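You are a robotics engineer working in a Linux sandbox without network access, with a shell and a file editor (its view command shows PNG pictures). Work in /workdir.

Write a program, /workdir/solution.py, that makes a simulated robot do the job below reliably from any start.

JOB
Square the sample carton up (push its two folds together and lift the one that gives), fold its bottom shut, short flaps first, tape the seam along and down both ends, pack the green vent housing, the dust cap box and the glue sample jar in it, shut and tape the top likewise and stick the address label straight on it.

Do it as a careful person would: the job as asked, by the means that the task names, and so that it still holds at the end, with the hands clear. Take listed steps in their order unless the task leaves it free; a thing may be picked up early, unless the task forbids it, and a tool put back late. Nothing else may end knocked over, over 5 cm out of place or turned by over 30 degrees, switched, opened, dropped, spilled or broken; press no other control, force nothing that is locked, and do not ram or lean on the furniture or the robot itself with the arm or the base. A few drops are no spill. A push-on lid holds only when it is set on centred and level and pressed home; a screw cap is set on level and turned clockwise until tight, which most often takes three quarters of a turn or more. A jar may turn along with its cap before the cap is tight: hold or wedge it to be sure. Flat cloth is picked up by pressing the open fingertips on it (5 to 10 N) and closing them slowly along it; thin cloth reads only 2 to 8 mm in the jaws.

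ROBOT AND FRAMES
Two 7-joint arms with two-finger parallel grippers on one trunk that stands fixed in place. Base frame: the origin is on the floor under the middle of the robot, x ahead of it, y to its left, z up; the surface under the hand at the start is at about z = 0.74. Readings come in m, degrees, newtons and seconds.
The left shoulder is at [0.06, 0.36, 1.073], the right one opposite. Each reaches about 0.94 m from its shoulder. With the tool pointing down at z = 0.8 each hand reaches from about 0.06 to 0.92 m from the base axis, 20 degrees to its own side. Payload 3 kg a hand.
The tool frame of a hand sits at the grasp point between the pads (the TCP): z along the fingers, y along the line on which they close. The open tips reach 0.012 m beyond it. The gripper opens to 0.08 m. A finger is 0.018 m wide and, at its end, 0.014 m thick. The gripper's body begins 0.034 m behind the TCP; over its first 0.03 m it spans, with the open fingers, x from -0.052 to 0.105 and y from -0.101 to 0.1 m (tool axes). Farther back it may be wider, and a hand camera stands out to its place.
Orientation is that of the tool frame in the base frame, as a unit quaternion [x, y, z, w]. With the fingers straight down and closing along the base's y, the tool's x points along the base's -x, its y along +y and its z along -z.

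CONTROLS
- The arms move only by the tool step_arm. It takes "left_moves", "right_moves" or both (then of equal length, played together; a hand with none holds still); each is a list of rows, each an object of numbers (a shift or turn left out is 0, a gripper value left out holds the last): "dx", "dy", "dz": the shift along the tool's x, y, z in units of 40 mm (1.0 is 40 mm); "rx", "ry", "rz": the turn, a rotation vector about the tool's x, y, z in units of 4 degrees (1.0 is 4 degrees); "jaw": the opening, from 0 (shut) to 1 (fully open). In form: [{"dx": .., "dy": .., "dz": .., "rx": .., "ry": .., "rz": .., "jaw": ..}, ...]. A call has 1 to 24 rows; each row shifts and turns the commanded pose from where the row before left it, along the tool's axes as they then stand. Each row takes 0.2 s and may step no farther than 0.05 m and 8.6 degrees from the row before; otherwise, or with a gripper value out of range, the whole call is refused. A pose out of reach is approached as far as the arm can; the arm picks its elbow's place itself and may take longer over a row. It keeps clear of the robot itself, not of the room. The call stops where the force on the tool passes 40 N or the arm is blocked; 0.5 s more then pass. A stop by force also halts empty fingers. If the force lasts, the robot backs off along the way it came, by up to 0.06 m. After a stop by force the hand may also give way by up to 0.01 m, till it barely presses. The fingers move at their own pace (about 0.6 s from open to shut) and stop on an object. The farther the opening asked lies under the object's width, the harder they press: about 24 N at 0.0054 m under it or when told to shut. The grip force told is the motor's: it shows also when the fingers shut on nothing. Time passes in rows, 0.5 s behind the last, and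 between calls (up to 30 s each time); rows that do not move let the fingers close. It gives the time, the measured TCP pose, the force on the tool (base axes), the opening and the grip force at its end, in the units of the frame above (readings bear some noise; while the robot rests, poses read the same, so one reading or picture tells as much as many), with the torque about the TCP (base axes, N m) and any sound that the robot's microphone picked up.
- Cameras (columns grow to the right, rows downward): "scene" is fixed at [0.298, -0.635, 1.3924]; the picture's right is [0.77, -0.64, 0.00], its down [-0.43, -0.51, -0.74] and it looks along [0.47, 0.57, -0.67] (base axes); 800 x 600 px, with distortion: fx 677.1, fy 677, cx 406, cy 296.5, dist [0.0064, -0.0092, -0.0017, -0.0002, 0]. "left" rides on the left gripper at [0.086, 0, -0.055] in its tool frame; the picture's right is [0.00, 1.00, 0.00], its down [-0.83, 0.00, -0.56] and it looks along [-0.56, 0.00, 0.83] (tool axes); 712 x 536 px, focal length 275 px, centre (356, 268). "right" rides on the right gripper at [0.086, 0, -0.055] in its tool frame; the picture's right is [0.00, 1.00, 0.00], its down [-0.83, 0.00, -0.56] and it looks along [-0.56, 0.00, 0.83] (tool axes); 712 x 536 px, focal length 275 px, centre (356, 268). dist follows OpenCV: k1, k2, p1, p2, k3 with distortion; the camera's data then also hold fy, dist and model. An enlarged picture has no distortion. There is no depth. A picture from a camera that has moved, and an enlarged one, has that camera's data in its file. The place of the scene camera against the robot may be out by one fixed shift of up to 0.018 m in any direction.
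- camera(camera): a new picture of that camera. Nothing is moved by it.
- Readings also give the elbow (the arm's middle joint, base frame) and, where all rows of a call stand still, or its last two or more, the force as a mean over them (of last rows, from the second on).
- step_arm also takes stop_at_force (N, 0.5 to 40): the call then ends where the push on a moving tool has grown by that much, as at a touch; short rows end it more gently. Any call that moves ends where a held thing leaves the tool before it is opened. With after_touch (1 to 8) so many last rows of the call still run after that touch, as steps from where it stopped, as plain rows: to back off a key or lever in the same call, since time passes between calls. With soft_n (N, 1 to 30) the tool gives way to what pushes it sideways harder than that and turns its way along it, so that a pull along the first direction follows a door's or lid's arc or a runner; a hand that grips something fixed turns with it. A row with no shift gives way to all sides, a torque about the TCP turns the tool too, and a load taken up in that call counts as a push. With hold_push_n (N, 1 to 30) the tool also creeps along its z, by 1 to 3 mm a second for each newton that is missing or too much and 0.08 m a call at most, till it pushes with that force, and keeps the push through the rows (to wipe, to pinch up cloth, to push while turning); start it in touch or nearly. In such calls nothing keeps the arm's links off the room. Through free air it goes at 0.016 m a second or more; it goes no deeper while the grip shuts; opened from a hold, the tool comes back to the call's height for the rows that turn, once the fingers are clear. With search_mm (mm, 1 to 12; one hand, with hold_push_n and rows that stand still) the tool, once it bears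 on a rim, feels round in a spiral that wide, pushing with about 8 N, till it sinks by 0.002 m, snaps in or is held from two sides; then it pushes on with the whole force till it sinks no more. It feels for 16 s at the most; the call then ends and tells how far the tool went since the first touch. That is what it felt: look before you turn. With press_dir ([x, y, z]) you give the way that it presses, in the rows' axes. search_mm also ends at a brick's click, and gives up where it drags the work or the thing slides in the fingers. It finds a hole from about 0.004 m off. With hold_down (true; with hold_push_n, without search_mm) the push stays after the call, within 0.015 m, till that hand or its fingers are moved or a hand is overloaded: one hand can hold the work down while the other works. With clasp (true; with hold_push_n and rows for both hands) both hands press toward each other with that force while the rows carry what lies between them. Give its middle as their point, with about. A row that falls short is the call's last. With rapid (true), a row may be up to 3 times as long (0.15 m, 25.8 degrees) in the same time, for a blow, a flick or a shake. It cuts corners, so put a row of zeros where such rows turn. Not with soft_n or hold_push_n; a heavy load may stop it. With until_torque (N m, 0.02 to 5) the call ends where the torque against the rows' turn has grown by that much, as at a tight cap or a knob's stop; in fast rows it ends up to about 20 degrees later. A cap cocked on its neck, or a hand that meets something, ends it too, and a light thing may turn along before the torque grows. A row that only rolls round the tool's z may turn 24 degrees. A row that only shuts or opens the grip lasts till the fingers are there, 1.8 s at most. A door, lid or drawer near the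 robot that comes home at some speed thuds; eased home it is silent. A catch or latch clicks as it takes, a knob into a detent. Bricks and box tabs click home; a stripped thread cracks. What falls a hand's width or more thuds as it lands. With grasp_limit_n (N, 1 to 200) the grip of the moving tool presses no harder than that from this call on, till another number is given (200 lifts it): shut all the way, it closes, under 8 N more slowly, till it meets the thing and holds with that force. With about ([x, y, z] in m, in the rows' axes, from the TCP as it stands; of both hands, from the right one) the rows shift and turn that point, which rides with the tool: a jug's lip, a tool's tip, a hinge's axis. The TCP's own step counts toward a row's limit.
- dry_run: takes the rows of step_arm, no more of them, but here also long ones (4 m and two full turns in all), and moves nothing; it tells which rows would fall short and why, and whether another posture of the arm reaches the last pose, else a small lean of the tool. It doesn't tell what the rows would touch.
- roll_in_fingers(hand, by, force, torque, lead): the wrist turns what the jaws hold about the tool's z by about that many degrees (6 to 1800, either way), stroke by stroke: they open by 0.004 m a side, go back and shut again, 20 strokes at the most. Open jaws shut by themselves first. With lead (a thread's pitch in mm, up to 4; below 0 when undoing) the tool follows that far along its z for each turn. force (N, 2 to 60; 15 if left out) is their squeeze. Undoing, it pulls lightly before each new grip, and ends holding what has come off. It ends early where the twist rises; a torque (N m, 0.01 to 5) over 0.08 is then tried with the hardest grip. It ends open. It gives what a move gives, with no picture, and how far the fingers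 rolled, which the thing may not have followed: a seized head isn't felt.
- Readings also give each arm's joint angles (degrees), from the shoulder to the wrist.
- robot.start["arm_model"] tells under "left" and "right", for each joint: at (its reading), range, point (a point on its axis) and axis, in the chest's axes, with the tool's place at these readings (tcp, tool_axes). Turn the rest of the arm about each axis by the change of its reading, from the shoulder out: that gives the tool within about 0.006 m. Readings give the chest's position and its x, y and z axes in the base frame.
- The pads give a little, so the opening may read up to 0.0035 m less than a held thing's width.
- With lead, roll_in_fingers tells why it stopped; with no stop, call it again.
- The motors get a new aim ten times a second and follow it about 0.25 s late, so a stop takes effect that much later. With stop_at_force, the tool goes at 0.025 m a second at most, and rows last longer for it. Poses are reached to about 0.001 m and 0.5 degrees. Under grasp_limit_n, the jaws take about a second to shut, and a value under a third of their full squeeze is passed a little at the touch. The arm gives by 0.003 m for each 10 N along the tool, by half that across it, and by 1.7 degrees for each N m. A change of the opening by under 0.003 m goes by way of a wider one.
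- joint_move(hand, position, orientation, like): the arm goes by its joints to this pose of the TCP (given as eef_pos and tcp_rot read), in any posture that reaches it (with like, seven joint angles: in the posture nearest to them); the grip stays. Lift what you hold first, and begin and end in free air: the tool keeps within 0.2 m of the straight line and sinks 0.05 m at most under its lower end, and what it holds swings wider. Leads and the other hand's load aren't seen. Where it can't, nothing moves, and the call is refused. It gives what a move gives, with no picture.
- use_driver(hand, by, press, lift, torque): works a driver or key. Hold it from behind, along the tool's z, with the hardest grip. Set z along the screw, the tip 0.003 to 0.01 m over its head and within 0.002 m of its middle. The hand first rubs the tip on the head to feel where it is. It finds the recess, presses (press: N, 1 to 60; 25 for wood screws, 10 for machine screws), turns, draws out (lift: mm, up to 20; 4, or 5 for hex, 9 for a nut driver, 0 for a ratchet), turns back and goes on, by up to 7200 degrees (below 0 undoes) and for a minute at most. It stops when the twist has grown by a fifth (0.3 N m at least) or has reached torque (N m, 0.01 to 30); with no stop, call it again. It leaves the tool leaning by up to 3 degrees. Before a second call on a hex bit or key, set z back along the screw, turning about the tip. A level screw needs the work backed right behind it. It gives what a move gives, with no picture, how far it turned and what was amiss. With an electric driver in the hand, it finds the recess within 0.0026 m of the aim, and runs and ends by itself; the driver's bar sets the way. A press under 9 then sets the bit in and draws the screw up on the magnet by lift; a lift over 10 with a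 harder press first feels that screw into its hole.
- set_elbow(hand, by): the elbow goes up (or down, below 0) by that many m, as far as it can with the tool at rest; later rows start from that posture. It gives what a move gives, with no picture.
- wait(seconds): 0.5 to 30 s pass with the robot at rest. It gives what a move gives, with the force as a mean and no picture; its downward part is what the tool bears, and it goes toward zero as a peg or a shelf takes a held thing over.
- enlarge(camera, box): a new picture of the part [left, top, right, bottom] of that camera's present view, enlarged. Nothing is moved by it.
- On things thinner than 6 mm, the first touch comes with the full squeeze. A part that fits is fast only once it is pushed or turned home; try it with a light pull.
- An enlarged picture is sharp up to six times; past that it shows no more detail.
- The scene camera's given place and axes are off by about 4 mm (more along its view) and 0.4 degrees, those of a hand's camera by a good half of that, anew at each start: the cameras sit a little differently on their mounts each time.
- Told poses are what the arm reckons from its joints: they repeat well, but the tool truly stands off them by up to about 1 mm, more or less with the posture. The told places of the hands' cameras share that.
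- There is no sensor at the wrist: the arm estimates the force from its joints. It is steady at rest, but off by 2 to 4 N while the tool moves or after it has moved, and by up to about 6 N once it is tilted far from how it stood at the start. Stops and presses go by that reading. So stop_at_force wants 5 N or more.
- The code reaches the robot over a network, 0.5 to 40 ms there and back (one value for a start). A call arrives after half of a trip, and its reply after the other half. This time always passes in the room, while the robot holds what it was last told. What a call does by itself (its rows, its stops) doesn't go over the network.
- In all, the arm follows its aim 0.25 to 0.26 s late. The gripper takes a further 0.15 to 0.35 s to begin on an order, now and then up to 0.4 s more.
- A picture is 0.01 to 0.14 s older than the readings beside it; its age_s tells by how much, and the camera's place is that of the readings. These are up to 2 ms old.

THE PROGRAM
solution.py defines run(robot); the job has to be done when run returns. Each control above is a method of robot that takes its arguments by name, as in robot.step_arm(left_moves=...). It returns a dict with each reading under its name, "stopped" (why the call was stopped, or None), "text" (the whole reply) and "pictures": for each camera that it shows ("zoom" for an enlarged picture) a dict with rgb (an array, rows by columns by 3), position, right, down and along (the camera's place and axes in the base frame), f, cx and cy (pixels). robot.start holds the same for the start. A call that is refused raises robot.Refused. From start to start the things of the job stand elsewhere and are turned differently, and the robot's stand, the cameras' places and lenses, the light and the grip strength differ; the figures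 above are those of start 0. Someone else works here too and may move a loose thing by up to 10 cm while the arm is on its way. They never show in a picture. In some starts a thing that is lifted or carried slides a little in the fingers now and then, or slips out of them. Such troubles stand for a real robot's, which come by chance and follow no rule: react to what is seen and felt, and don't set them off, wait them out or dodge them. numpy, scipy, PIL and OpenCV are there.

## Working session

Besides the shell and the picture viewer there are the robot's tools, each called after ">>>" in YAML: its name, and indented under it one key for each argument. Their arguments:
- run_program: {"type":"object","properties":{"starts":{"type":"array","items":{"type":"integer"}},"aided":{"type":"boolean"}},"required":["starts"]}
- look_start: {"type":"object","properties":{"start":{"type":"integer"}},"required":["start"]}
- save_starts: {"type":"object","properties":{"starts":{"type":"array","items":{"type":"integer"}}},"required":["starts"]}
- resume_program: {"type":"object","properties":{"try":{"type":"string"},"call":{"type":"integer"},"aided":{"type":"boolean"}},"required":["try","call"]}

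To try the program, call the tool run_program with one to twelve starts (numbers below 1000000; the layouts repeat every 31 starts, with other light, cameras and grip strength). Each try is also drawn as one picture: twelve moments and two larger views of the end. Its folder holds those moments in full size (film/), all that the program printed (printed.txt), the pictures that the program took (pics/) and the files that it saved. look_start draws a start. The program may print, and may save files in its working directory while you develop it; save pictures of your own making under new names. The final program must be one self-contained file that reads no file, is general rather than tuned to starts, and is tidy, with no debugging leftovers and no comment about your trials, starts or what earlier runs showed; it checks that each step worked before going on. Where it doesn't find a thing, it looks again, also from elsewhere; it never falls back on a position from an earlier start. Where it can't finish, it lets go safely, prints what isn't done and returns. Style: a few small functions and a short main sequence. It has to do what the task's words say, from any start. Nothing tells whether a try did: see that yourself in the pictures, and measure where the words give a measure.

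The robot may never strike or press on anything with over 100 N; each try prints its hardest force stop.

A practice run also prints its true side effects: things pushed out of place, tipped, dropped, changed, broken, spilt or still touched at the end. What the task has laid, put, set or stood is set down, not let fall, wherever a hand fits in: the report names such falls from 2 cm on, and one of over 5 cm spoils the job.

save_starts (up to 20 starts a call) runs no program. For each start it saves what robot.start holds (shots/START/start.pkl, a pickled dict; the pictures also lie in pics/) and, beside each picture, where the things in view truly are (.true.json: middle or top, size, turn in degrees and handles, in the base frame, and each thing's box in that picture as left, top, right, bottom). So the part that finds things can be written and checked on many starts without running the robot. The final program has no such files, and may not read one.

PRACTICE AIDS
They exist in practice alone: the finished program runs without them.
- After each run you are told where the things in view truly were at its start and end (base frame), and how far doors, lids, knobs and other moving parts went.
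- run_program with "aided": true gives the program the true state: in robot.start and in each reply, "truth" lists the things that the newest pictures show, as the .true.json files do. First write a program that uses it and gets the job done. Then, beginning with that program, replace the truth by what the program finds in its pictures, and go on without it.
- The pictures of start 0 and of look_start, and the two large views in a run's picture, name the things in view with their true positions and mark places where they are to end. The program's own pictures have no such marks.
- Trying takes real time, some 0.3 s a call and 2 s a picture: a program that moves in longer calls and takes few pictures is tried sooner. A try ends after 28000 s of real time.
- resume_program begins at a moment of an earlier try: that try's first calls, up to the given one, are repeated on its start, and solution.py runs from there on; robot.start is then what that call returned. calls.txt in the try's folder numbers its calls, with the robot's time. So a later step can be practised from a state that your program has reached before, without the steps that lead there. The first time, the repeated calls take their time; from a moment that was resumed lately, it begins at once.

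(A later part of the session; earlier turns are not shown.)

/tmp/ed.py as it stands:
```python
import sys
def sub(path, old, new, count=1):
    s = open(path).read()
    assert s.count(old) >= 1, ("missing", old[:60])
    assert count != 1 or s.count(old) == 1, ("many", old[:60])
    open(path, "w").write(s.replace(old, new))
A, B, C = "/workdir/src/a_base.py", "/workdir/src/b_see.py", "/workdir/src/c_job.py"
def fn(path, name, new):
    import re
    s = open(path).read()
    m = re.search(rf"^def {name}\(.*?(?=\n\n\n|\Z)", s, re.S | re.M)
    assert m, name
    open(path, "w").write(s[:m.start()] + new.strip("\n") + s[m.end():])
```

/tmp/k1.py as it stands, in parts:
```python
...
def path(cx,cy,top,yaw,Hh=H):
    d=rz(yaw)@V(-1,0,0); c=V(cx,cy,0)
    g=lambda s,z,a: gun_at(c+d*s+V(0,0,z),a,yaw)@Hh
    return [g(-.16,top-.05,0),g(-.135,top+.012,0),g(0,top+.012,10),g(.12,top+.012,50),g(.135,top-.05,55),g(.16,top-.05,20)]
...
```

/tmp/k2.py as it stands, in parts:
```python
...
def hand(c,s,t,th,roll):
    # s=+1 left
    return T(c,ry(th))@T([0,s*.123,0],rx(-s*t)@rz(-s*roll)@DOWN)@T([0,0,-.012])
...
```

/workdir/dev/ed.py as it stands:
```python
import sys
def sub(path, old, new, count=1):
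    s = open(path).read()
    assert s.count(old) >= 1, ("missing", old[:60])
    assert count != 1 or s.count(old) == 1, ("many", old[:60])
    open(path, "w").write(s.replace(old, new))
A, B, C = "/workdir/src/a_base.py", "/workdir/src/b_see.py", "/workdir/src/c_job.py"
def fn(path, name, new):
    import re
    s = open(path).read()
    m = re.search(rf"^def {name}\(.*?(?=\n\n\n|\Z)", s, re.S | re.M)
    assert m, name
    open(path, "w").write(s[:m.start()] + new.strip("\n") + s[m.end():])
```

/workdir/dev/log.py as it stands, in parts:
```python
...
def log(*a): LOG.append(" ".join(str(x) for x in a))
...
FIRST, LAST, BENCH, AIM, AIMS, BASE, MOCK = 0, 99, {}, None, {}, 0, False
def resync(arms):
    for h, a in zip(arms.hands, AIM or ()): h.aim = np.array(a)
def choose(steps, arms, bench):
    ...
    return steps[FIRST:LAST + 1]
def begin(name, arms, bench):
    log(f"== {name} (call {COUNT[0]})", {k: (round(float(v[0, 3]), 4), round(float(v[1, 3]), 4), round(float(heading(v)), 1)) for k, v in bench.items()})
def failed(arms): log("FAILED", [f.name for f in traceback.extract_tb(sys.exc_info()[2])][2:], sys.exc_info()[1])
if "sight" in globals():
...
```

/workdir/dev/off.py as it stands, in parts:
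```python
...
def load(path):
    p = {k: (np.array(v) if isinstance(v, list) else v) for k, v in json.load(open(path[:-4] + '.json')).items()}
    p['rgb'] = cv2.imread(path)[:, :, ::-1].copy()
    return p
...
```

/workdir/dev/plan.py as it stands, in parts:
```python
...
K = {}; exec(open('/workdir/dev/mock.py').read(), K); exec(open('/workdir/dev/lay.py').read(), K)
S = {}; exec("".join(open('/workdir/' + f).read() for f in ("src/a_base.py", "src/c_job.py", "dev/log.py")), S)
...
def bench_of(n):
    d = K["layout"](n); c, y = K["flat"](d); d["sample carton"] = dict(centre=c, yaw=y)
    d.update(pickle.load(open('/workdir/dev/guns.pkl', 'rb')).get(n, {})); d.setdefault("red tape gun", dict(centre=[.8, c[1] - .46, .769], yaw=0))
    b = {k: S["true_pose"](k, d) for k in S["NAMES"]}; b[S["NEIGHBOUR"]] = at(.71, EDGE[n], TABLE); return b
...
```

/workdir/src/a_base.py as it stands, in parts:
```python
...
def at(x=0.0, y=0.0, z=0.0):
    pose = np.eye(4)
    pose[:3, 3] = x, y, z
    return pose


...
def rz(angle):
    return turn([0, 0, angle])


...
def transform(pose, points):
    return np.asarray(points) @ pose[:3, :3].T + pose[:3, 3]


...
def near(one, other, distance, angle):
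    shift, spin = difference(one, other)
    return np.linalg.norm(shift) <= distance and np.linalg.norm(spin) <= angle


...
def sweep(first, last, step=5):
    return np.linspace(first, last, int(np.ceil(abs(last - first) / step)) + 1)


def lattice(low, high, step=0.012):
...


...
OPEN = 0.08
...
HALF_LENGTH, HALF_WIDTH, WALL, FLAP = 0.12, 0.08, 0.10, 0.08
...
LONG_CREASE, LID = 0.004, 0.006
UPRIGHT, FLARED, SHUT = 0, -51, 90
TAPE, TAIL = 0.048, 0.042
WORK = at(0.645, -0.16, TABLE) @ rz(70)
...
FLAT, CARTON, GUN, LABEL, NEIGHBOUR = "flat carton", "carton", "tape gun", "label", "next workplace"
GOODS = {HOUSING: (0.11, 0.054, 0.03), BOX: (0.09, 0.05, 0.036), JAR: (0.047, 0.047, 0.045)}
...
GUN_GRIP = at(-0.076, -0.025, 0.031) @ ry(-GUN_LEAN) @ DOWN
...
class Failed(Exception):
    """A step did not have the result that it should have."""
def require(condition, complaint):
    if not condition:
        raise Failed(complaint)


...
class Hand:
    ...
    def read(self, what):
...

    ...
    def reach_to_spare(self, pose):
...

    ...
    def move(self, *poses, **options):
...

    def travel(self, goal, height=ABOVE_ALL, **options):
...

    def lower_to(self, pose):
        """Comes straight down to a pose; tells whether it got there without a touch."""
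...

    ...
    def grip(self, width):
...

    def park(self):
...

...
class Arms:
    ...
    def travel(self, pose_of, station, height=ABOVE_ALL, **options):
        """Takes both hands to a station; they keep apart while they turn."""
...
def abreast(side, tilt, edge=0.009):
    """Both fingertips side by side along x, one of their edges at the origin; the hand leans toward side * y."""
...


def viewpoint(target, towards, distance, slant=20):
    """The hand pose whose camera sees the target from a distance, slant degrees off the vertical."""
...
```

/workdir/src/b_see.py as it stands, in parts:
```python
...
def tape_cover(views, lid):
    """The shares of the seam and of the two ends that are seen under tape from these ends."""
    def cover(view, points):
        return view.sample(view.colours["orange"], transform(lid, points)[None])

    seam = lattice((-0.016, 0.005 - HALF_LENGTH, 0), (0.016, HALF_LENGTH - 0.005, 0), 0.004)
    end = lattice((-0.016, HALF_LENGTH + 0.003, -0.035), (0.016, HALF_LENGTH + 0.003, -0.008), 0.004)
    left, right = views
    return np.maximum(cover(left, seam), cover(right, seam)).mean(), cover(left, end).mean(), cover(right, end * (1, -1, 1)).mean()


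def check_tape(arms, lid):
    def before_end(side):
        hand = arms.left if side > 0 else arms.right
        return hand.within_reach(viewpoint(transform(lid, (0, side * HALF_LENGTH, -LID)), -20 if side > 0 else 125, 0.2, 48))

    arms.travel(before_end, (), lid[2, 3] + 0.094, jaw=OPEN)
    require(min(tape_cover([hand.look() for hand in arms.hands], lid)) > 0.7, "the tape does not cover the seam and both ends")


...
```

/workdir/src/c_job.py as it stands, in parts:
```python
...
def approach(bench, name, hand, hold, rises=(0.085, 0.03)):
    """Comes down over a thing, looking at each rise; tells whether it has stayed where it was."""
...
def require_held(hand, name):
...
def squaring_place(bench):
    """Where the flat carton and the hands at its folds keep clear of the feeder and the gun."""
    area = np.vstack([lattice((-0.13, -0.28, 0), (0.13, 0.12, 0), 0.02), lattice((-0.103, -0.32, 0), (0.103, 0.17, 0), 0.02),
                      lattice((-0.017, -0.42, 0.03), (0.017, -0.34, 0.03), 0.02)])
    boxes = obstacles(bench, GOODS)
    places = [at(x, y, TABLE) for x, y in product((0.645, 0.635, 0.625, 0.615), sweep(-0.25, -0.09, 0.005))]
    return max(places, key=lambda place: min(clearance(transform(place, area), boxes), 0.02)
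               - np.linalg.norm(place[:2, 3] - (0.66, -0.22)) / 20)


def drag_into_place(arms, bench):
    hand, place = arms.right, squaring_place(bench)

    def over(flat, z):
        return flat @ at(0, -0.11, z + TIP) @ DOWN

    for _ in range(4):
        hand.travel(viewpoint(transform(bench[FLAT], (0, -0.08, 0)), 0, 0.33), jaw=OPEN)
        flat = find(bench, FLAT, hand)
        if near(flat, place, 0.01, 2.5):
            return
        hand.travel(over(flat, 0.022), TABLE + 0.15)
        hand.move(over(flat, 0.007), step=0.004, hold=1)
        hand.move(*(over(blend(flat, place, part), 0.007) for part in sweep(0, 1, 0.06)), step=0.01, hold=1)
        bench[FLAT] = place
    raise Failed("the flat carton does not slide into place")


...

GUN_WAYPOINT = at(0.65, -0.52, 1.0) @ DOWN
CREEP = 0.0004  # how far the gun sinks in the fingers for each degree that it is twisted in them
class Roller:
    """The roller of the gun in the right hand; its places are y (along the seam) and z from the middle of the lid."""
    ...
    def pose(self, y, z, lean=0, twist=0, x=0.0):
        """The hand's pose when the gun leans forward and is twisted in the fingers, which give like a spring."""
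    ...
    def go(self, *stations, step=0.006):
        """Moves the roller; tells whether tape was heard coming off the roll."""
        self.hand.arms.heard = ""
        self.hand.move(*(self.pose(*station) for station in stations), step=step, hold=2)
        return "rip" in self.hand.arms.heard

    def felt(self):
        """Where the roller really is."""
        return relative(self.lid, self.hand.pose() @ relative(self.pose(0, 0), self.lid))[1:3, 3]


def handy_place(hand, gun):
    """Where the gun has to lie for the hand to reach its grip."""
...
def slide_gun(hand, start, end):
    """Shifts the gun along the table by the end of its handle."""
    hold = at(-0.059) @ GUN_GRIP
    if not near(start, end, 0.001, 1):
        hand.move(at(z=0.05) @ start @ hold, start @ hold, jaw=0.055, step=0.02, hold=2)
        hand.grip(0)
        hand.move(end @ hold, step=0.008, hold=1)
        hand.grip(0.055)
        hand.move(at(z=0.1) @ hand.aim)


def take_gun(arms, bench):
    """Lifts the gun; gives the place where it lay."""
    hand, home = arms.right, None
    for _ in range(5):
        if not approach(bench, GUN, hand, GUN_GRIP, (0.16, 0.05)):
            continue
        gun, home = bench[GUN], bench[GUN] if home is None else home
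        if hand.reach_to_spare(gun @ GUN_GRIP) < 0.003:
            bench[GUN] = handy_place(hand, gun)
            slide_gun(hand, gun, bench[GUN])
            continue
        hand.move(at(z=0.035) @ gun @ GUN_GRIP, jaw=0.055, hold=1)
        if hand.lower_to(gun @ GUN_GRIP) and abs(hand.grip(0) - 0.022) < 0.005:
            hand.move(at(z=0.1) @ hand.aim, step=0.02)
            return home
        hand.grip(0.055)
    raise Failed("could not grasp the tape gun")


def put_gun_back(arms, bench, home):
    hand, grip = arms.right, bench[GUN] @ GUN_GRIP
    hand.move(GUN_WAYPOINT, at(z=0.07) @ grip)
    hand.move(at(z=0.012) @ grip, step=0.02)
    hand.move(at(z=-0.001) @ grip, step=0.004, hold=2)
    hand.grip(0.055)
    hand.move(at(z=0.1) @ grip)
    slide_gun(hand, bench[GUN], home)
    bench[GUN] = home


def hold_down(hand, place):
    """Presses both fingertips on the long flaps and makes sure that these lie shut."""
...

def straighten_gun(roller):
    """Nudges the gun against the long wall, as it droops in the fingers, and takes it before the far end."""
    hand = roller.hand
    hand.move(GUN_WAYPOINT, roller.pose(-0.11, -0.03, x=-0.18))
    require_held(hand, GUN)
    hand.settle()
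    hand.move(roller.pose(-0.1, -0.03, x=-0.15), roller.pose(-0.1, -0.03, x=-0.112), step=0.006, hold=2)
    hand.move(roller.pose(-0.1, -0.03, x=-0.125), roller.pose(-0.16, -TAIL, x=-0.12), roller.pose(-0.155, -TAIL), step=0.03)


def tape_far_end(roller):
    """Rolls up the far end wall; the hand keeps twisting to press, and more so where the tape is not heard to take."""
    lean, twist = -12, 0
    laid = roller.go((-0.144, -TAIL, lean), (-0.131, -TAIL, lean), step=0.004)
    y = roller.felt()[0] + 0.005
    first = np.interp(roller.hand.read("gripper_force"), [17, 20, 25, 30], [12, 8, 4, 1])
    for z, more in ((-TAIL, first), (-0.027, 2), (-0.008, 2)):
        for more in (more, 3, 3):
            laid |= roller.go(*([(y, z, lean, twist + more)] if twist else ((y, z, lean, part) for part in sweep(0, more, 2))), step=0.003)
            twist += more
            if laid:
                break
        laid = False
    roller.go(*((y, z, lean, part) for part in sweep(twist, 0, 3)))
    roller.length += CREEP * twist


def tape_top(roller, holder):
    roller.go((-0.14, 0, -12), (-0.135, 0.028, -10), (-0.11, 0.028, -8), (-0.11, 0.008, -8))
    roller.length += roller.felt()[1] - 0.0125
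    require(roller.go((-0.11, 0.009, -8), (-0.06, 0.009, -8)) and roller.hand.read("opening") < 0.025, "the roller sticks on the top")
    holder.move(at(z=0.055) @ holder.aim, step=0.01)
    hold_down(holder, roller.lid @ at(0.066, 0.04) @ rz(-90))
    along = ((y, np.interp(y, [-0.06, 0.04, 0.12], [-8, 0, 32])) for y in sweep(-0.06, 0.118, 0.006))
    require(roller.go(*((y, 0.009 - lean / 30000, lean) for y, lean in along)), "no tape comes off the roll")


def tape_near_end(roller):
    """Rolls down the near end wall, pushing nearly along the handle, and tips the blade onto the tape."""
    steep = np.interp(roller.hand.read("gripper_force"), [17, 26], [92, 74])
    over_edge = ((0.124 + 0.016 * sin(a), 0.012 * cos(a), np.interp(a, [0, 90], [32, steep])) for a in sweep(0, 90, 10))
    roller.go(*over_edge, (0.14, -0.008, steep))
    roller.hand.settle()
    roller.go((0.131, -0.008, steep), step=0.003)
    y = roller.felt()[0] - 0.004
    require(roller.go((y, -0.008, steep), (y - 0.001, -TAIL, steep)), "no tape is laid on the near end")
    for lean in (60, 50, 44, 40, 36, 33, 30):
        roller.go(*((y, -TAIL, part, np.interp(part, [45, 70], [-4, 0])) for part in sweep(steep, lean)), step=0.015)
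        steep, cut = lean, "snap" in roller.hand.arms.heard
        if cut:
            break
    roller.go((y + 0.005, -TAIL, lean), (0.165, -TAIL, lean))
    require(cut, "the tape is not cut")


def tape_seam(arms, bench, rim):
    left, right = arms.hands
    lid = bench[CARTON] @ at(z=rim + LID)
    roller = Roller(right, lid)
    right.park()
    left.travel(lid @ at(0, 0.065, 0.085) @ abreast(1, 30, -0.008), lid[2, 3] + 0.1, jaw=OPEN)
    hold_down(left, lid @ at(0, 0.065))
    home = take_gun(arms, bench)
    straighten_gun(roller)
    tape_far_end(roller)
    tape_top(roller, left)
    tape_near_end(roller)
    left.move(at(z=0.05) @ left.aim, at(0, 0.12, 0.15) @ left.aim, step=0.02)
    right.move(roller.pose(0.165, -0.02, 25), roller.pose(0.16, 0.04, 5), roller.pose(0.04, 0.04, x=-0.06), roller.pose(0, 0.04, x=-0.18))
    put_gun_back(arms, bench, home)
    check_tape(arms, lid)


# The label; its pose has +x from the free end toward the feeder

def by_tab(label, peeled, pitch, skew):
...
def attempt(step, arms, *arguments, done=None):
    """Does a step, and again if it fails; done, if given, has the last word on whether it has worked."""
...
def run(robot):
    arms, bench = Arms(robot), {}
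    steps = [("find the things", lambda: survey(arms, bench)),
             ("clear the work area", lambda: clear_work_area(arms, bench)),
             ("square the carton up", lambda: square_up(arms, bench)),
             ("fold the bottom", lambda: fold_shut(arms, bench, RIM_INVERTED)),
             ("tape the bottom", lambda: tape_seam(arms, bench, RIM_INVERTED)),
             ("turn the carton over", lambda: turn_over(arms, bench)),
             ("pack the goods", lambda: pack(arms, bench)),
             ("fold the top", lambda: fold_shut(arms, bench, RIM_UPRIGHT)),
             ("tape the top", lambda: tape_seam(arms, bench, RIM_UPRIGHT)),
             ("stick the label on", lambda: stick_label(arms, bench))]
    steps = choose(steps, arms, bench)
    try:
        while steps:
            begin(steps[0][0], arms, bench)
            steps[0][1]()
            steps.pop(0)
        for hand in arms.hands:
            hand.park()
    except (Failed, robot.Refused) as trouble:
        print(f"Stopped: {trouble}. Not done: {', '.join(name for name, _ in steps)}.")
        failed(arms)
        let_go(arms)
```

```bash
cd /workdir && python3 - <<'E'
exec(open('/workdir/dev/ed.py').read())
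sub(C,'''lattice((-0.017, -0.42, 0.03), (0.017, -0.34, 0.03), 0.02)])''','''lattice((-0.017, -0.42, 0.03), (0.017, -0.34, 0.03), 0.02), lattice((-0.13, 0.12, 0.07), (0.13, 0.19, 0.07), 0.02)])''')
sub(C,'''    for _ in range(4):
        hand.travel(viewpoint(transform(bench[FLAT]''','''    for _ in range(7):
        hand.travel(viewpoint(transform(bench[FLAT]''')
E
cat dev/guns.py; cat > /tmp/a.py <<'E'
import sys; sys.path.insert(0,'/workdir/dev')
from plan import *
G=pickle.load(open('/workdir/dev/guns.pkl','rb')); L=S['lattice']
area = np.vstack([L((-0.13, -0.28, 0), (0.13, 0.12, 0), 0.02), L((-0.103, -0.32, 0), (0.103, 0.17, 0), 0.02),L((-0.017, -0.42, 0.03), (0.017, -0.34, 0.03), 0.02), L((-0.13, 0.12, 0.07), (0.13, 0.19, 0.07), 0.02)])
for n in range(31):
    b=bench_of(n); p=S['squaring_place'](b); print(n,'G' if 'red tape gun' in G.get(n,{}) or 'red tape gun' in K['layout'](n) else '-',S['ints'](p[:2,3]*1000),round(1000*S['clearance'](transform(p,area),S['obstacles'](b,GOODS))),end=' | ')
E
python3 /tmp/a.py
```

```text
import pickle, glob
out={}
for f in sorted(glob.glob('/workdir/runs/*/looks.pkl')):
    n=int(f.split('start')[1].split('/')[0])%31
    for l in pickle.load(open(f,'rb'))[:6]:
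        if 'red tape gun' in l['truth'] and n not in out: out[n]={'red tape gun':l['truth']['red tape gun']}
for n,c,y in((17,[.769,-.662,.769],-16),): out.setdefault(n,{'red tape gun':dict(name='red tape gun',centre=c,yaw=y,tilt=0)})
pickle.dump(out,open('/workdir/dev/guns.pkl','wb')); print({n:(*v['red tape gun']['centre'][:2],v['red tape gun']['yaw']) for n,v in sorted(out.items())})
0 G 625,-95 21 | 1 G 645,-220 27 | 2 G 645,-220 42 | 3 G 645,-220 91 | 4 G 645,-190 21 | 5 G 625,-145 21 | 6 G 645,-190 21 | 7 G 615,-130 22 | 8 G 625,-220 26 | 9 G 645,-215 20 | 10 G 645,-140 21 | 11 G 645,-220 28 | 12 G 645,-220 28 | 13 - 645,-220 28 | 14 G 625,-190 21 | 15 - 645,-220 51 | 16 G 645,-220 44 | 17 G 645,-180 20 | 18 - 645,-205 25 | 19 - 645,-220 28 | 20 G 615,-225 11 | 21 - 645,-185 25 | 22 - 645,-205 22 | 23 - 645,-220 24 | 24 - 645,-205 25 | 25 - 645,-205 25 | 26 - 645,-220 61 | 27 - 645,-155 24 | 28 - 645,-135 23 | 29 - 645,-205 25 | 30 - 645,-220 51 | 
```

```bash
cd /workdir && python3 - <<'E'
exec(open('/workdir/dev/ed.py').read())
sub(C,'''    def felt(self):''','''    def stick(self, *stations):
        """Tries one station after the other until tape is heard to take; gives the last one tried."""
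        return next((station for station in stations if self.go(station, step=0.003)), stations[-1])

    def withdraw(self):
        y, z = self.felt()
        if y > 0.1:
            self.hand.move(self.pose(0.165, max(z, -0.02), 25), self.pose(0.16, 0.04, 5), self.pose(0.04, 0.04, x=-0.06), self.pose(0, 0.04, x=-0.18))
        else:
            self.hand.move(at(z=0.04 - z) @ self.hand.aim, self.pose(y, 0.04, x=-0.18), step=0.02)

    def felt(self):''')
sub(C,'''        self.hand.move(*(self.pose(*station) for station in stations), step=step, hold=2)
''','''        self.hand.move(*(self.pose(*station) for station in stations), step=step, hold=2)
        require_held(self.hand, GUN)
''')
fn(C,'tape_far_end','''
def tape_far_end(roller):
    """Rolls up the far end wall; the hand keeps twisting to press, and a weak grip takes more twist."""
    lean, twist = -12, np.interp(roller.hand.read("gripper_force"), [17, 20, 25, 30], [12, 8, 4, 1])
    laid = roller.go((-0.144, -TAIL, lean), (-0.131, -TAIL, lean), step=0.004)
    y = roller.felt()[0] + 0.005
    if not (roller.go(*((y, -TAIL, lean, part) for part in sweep(0, twist, 2))) or laid):
        twist = roller.stick(*((y, -TAIL, lean, twist + more) for more in (3, 6)))[3]
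    for z in (-0.027, -0.008):
        twist = roller.stick(*((y, z, lean, min(20, twist + more)) for more in (2, 5)))[3]
    roller.go(*((y, z, lean, part) for part in sweep(twist, 0, 3)))
    roller.length += CREEP * twist
''')
fn(C,'tape_top','''
def tape_top(roller, holder):
    roller.go((-0.14, 0, -12), (-0.135, 0.028, -10), (-0.11, 0.028, -8), (-0.11, 0.007, -8))
    roller.length += roller.felt()[1] - 0.0125
    roller.go((-0.11, 0.009, -8), (-0.06, 0.009, -8))
    require(roller.hand.read("opening") < 0.025, "the roller sticks on the top")
    holder.move(at(z=0.055) @ holder.aim, step=0.01)
    hold_down(holder, roller.lid @ at(0.066, 0.04) @ rz(-90))
    along = ((y, np.interp(y, [-0.06, 0.04, 0.12], [-8, 0, 32])) for y in sweep(-0.06, 0.118, 0.006))
    roller.go(*((y, 0.009 - lean / 30000, lean) for y, lean in along))
''')
sub(C,'''    require(roller.go((y, -0.008, steep), (y - 0.001, -TAIL, steep)), "no tape is laid on the near end")
''','''    roller.go((y, -0.008, steep))
    for z in (-0.027, -TAIL):
        roller.stick((y - 0.001, z, steep), (y - 0.003, z - 0.003, steep))
''')
fn(C,'take_gun','''
def take_gun(hand, bench):
    for _ in range(5):
        if not approach(bench, GUN, hand, GUN_GRIP, (0.16, 0.05)):
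            continue
        gun = bench[GUN]
        bench.setdefault(GUN_HOME, gun)
        if hand.reach_to_spare(gun @ GUN_GRIP) < 0.003:
            bench[GUN] = handy_place(hand, gun)
            slide_gun(hand, gun, bench[GUN])
            continue
        hand.move(at(z=0.035) @ gun @ GUN_GRIP, jaw=0.055, hold=1)
        if hand.lower_to(gun @ GUN_GRIP) and abs(hand.grip(0) - 0.022) < 0.005:
            hand.move(at(z=0.1) @ hand.aim, step=0.02)
            return
        hand.grip(0.055)
    raise Failed("could not grasp the tape gun")
''')
fn(C,'put_gun_back','''
def put_gun_back(hand, bench):
    gun = handy_place(hand, bench[GUN_HOME])
    hand.move(GUN_WAYPOINT, at(z=0.07) @ gun @ GUN_GRIP)
    require_held(hand, GUN)
    hand.move(at(z=0.012) @ gun @ GUN_GRIP, step=0.02)
    hand.move(at(z=-0.001) @ gun @ GUN_GRIP, step=0.004, hold=2)
    hand.grip(0.055)
    hand.move(at(z=0.1) @ hand.aim)
    bench[GUN] = bench.pop(GUN_HOME)
    slide_gun(hand, gun, bench[GUN])
''')
sub(C,'if not near(start, end, 0.001, 1):','if not near(start, end, 0.008, 1):')
sub(C,'if hand.reach_to_spare(gun @ GUN_GRIP) < 0.003:','if not near(gun, handy_place(hand, gun), 0.008, 1):')
fn(C,'tape_seam','''
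def tape_seam(arms, bench, rim):
    left, right = arms.hands
    lid = bench[CARTON] @ at(z=rim + LID)
    roller = Roller(right, lid)
    right.park()
    left.travel(lid @ at(0, 0.065, 0.085) @ abreast(1, 30, -0.008), lid[2, 3] + 0.1, jaw=OPEN)
    hold_down(left, lid @ at(0, 0.065))
    take_gun(right, bench)
    try:
        straighten_gun(roller)
        tape_far_end(roller)
        tape_top(roller, left)
        tape_near_end(roller)
    finally:
        left.move(at(z=0.05) @ left.aim, at(0, 0.12, 0.15) @ left.aim, step=0.02)
        roller.withdraw()
        put_gun_back(right, bench)
    check_tape(arms, lid)
''')
sub(C,'''GUN_WAYPOINT = at''','''GUN_HOME = "place of the tape gun"\nGUN_WAYPOINT = at''')
sub(C,'lambda: tape_seam(arms','lambda: attempt(tape_seam, arms',2)
sub(B,'-0.035), (0.016, HALF_LENGTH + 0.003, -0.008)','-0.054), (0.016, HALF_LENGTH + 0.003, -0.006)')
sub(B,'lid)) > 0.7,','lid)) > 0.85,')
L='/workdir/dev/log.py'
sub(L,'''def resync(arms):
''','''CAL = None
def resync(arms):
    for h, c in zip(arms.hands, CAL or ()): h.camera, h.gain = map(np.array, c)
''')
sub(L,'''def begin(name, arms, bench):
''','''def begin(name, arms, bench):
    AIMS[-1] = [(np.array(h.camera).tolist(), np.array(h.gain).tolist()) for h in arms.hands]
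''')
sub('/workdir/rs',"AIM={aim}","AIM={aim};CAL={A.get(-1)}")
E
grep -n "def tape_cover" -A12 src/b_see.py >/dev/null; ./rs 073_start114 @110 4
```

```text
runs/073_start114 call 110
```

>>> resume_program:
  try: "073_start114"
  call: 110
  aided: true

```text
start 114: the program ran to its end; ended at 416 s after 52 calls; force stops 0; side effects: none; picture: runs/075_start114/film.png
truly, at the start (base frame, m): sample carton middle [0.712, -0.17, 0.742], turned -91.0 degrees; green vent housing middle [0.704, 0.125, 0.755], turned 65.0 degrees; sample carton inside top [0.667, -0.169, 0.823], turned -91.0 degrees; dust cap box middle [0.864, 0.215, 0.758], turned -101.0 degrees; glue sample jar middle [0.586, 0.027, 0.762], turned 15.0 degrees; address label middle [0.883, 0.08, 0.815], turned -88.0 degrees; sample carton back bottom flap middle [0.617, -0.328, 0.751], turned to 0.0 degrees (shut 90.0, open 0.0); sample carton right bottom flap middle [0.62, -0.368, 0.745], turned to -0.0 degrees (shut 90.0, open 0.0); sample carton back wall middle [0.708, -0.33, 0.751], turned to 178.0 degrees (shut 90.0, open 0.0); sample carton right wall middle [0.707, -0.37, 0.745], turned to 2.0 degrees (shut 90.0, open 0.0); sample carton front bottom flap middle [0.62, -0.168, 0.742], turned to 0.0 degrees (shut 90.0, open 0.0); sample carton left bottom flap middle [0.625, -0.128, 0.748], turned to 0.0 degrees (shut 90.0, open 0.0); sample carton back top flap middle [0.799, -0.332, 0.751], turned to 0.0 degrees (shut 90.0, open 0.0); sample carton right top flap middle [0.795, -0.372, 0.745], turned to -0.0 degrees (shut 90.0, open 0.0); sample carton left wall middle [0.712, -0.13, 0.748], turned to 2.0 degrees (shut 90.0, open 0.0); sample carton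 front top flap middle [0.803, -0.172, 0.742], turned to 0.0 degrees (shut 90.0, open 0.0)
truly, at the end (base frame, m): sample carton middle [0.619, -0.237, 0.871], turned -20.0 degrees; green vent housing middle [0.704, 0.125, 0.755], turned 65.0 degrees; sample carton inside top [0.646, -0.16, 0.916], turned -20.0 degrees; dust cap box middle [0.864, 0.215, 0.758], turned -101.0 degrees; glue sample jar middle [0.603, 0.306, 0.762], turned 44.0 degrees; address label middle [0.883, 0.08, 0.815], turned -88.0 degrees; sample carton front bottom flap middle [0.632, -0.199, 0.922], turned to 90.2 degrees (shut 90.0, open 0.0); sample carton front top flap middle [0.619, -0.237, 0.78], turned to 0.8 degrees (shut 90.0, open 0.0); sample carton right bottom flap middle [0.724, -0.187, 0.918], turned to 90.0 degrees (shut 90.0, open 0.0)
truly, parts that move: sample carton back bottom flap turns from 90 (shut) to 0 (open) degrees: 0 at the start, 0 to 90.3 on the way, 90.3 at the end; sample carton right bottom flap turns from 90 (shut) to 0 (open) degrees: -0 at the start, -0 to 90.1 on the way, 90 at the end; sample carton back wall turns from 90 (shut) to 0 (open) degrees: 178 at the start, 90.6 to 178 on the way, 90.7 at the end; sample carton right wall turns from 90 (shut) to 0 (open) degrees: 2 at the start, 2 to 89.4 on the way, 89.3 at the end; sample carton front bottom flap turns from 90 (shut) to 0 (open) degrees: 0 at the start, 0 to 90.3 on the way, 90.2 at the end; sample carton left bottom flap turns from 90 (shut) to 0 (open) degrees: 0 at the start, 0 to 90.2 on the way, 90 at the end; sample carton back top flap turns from 90 (shut) to 0 (open) degrees: 0 at the start, -0.4 to 1.3 on the way, 1.3 at the end; sample carton right top flap turns from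 90 (shut) to 0 (open) degrees: -0 at the start, -0 to -0 on the way, -0 at the end
```

```bash
cd /workdir; ./tl '(tape_far_end|stick).*(aim|heard)|tape_top.*(aim -1|heard)|tape_near|see |FAIL|Error|TROU'
```

```text
   see tape gun 0.85 at 865,-568,22 err 1,5,0
   see tape gun 0.67 at 869,-568,21 err 5,3,0
#126 321s tape_far_end e1,-1,-2 F8,-4,-3 o22.0 aim -131.0,-42.0,-12 felt [-135.9  -45.5] rot -1.30
   ! 127 tape_far_end heard: rip
#127 323s tape_far_end e1,-1,-2 F8,-4,-5 o24.3 aim -130.9,-42.0,-12,7 felt [-115.1  -35.8] rot -1.33
   ! 128 stick heard: rip
#128 325s stick e1,-1,-1 F7,-4,-3 o25.3 aim -130.9,-27.0,-12,9 felt [-109.   -16.6] rot -1.14
   ! 129 stick heard: rip
#129 328s stick e1,-1,-1 F7,-4,-5 o26.0 aim -130.9,-8.0,-12,11 felt [-104.     5.3] rot -1.14
#130 329s tape_far_end e1,0,-2 F3,-3,-4 o22.4 aim -130.9,-8.0,-12,0 felt [-133.   -10.5] rot -0.63
   ! 131 tape_top heard: rip
#131 334s tape_top e-1,1,1 F5,-2,2 o22.0 aim -110.0,7.0,-8 felt [-107.4    8.7] rot 0.41
   ! 132 tape_top heard: rip, rip
   ! 136 tape_top heard: rip, rip, rip
   ! 137 tape_top heard: rip, rip, rip
   ! 138 tape_top heard: rip, rip
#141 371s tape_near_end e-2,-3,-1 F4,-2,-3 o22.0 aim 140.0,-8.0,85 felt [140.6  -9.5] rot 0.17
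   ! 142 tape_near_end heard: rip
#142 373s tape_near_end e-2,1,0 F-6,1,-4 o22.0 aim 131.0,-8.0,85 felt [133.5  -9.2] rot 0.16
#143 374s tape_near_end e-3,0,-1 F-5,0,-3 o22.4 aim 129.5,-8.0,85 felt [132.4  -9.6] rot 0.16
   ! 144 stick heard: rip
#144 376s stick e-3,1,-1 F-3,2,-2 o22.4 aim 128.5,-27.0,85 felt [131.5 -28.5] rot 0.17
   ! 145 stick heard: rip
#145 378s stick e-2,1,-1 F-4,0,-3 o22.6 aim 128.5,-42.0,85 felt [131.4 -44.2] rot 0.24
#146 382s tape_near_end e-1,1,0 F0,0,-4 o22.8 aim 129.5,-42.0,60,-2 felt [127.4 -37.8] rot -0.09
#147 383s tape_near_end e0,0,0 F2,-2,-5 o23.4 aim 129.5,-42.0,50,-3 felt [122.7 -35.7] rot 0.08
#148 385s tape_near_end e0,1,0 F2,-3,-5 o23.6 aim 129.5,-42.0,44,-4 felt [119.7 -34.7] rot -0.07
   ! 149 tape_near_end heard: snap
#149 386s tape_near_end e-1,1,0 F-1,-2,-3 o23.8 aim 129.5,-42.0,40,-4 felt [119.6 -35.1] rot -0.15
#150 388s tape_near_end e0,1,0 F4,-3,-4 o23.6 aim 165.0,-42.0,40 felt [164.5 -41.4] rot -0.31
   see tape 100,100,100
```

```bash
cd /workdir && python3 - <<'E'
exec(open('/workdir/dev/ed.py').read())
import re
s=open(C).read(); a=s.index('def straighten_gun'); b=s.index('def tape_top')
s=s[:a]+s[a:b].replace('TAIL','FAR_TAIL')+s[b:].replace('TAIL','NEAR_TAIL'); open(C,'w').write(s)
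sub(A,'TAPE, TAIL = 0.048, 0.042','TAPE, FAR_TAIL, NEAR_TAIL = 0.048, 0.045, 0.042')
E
./mk see
```

```text
(no output)
```

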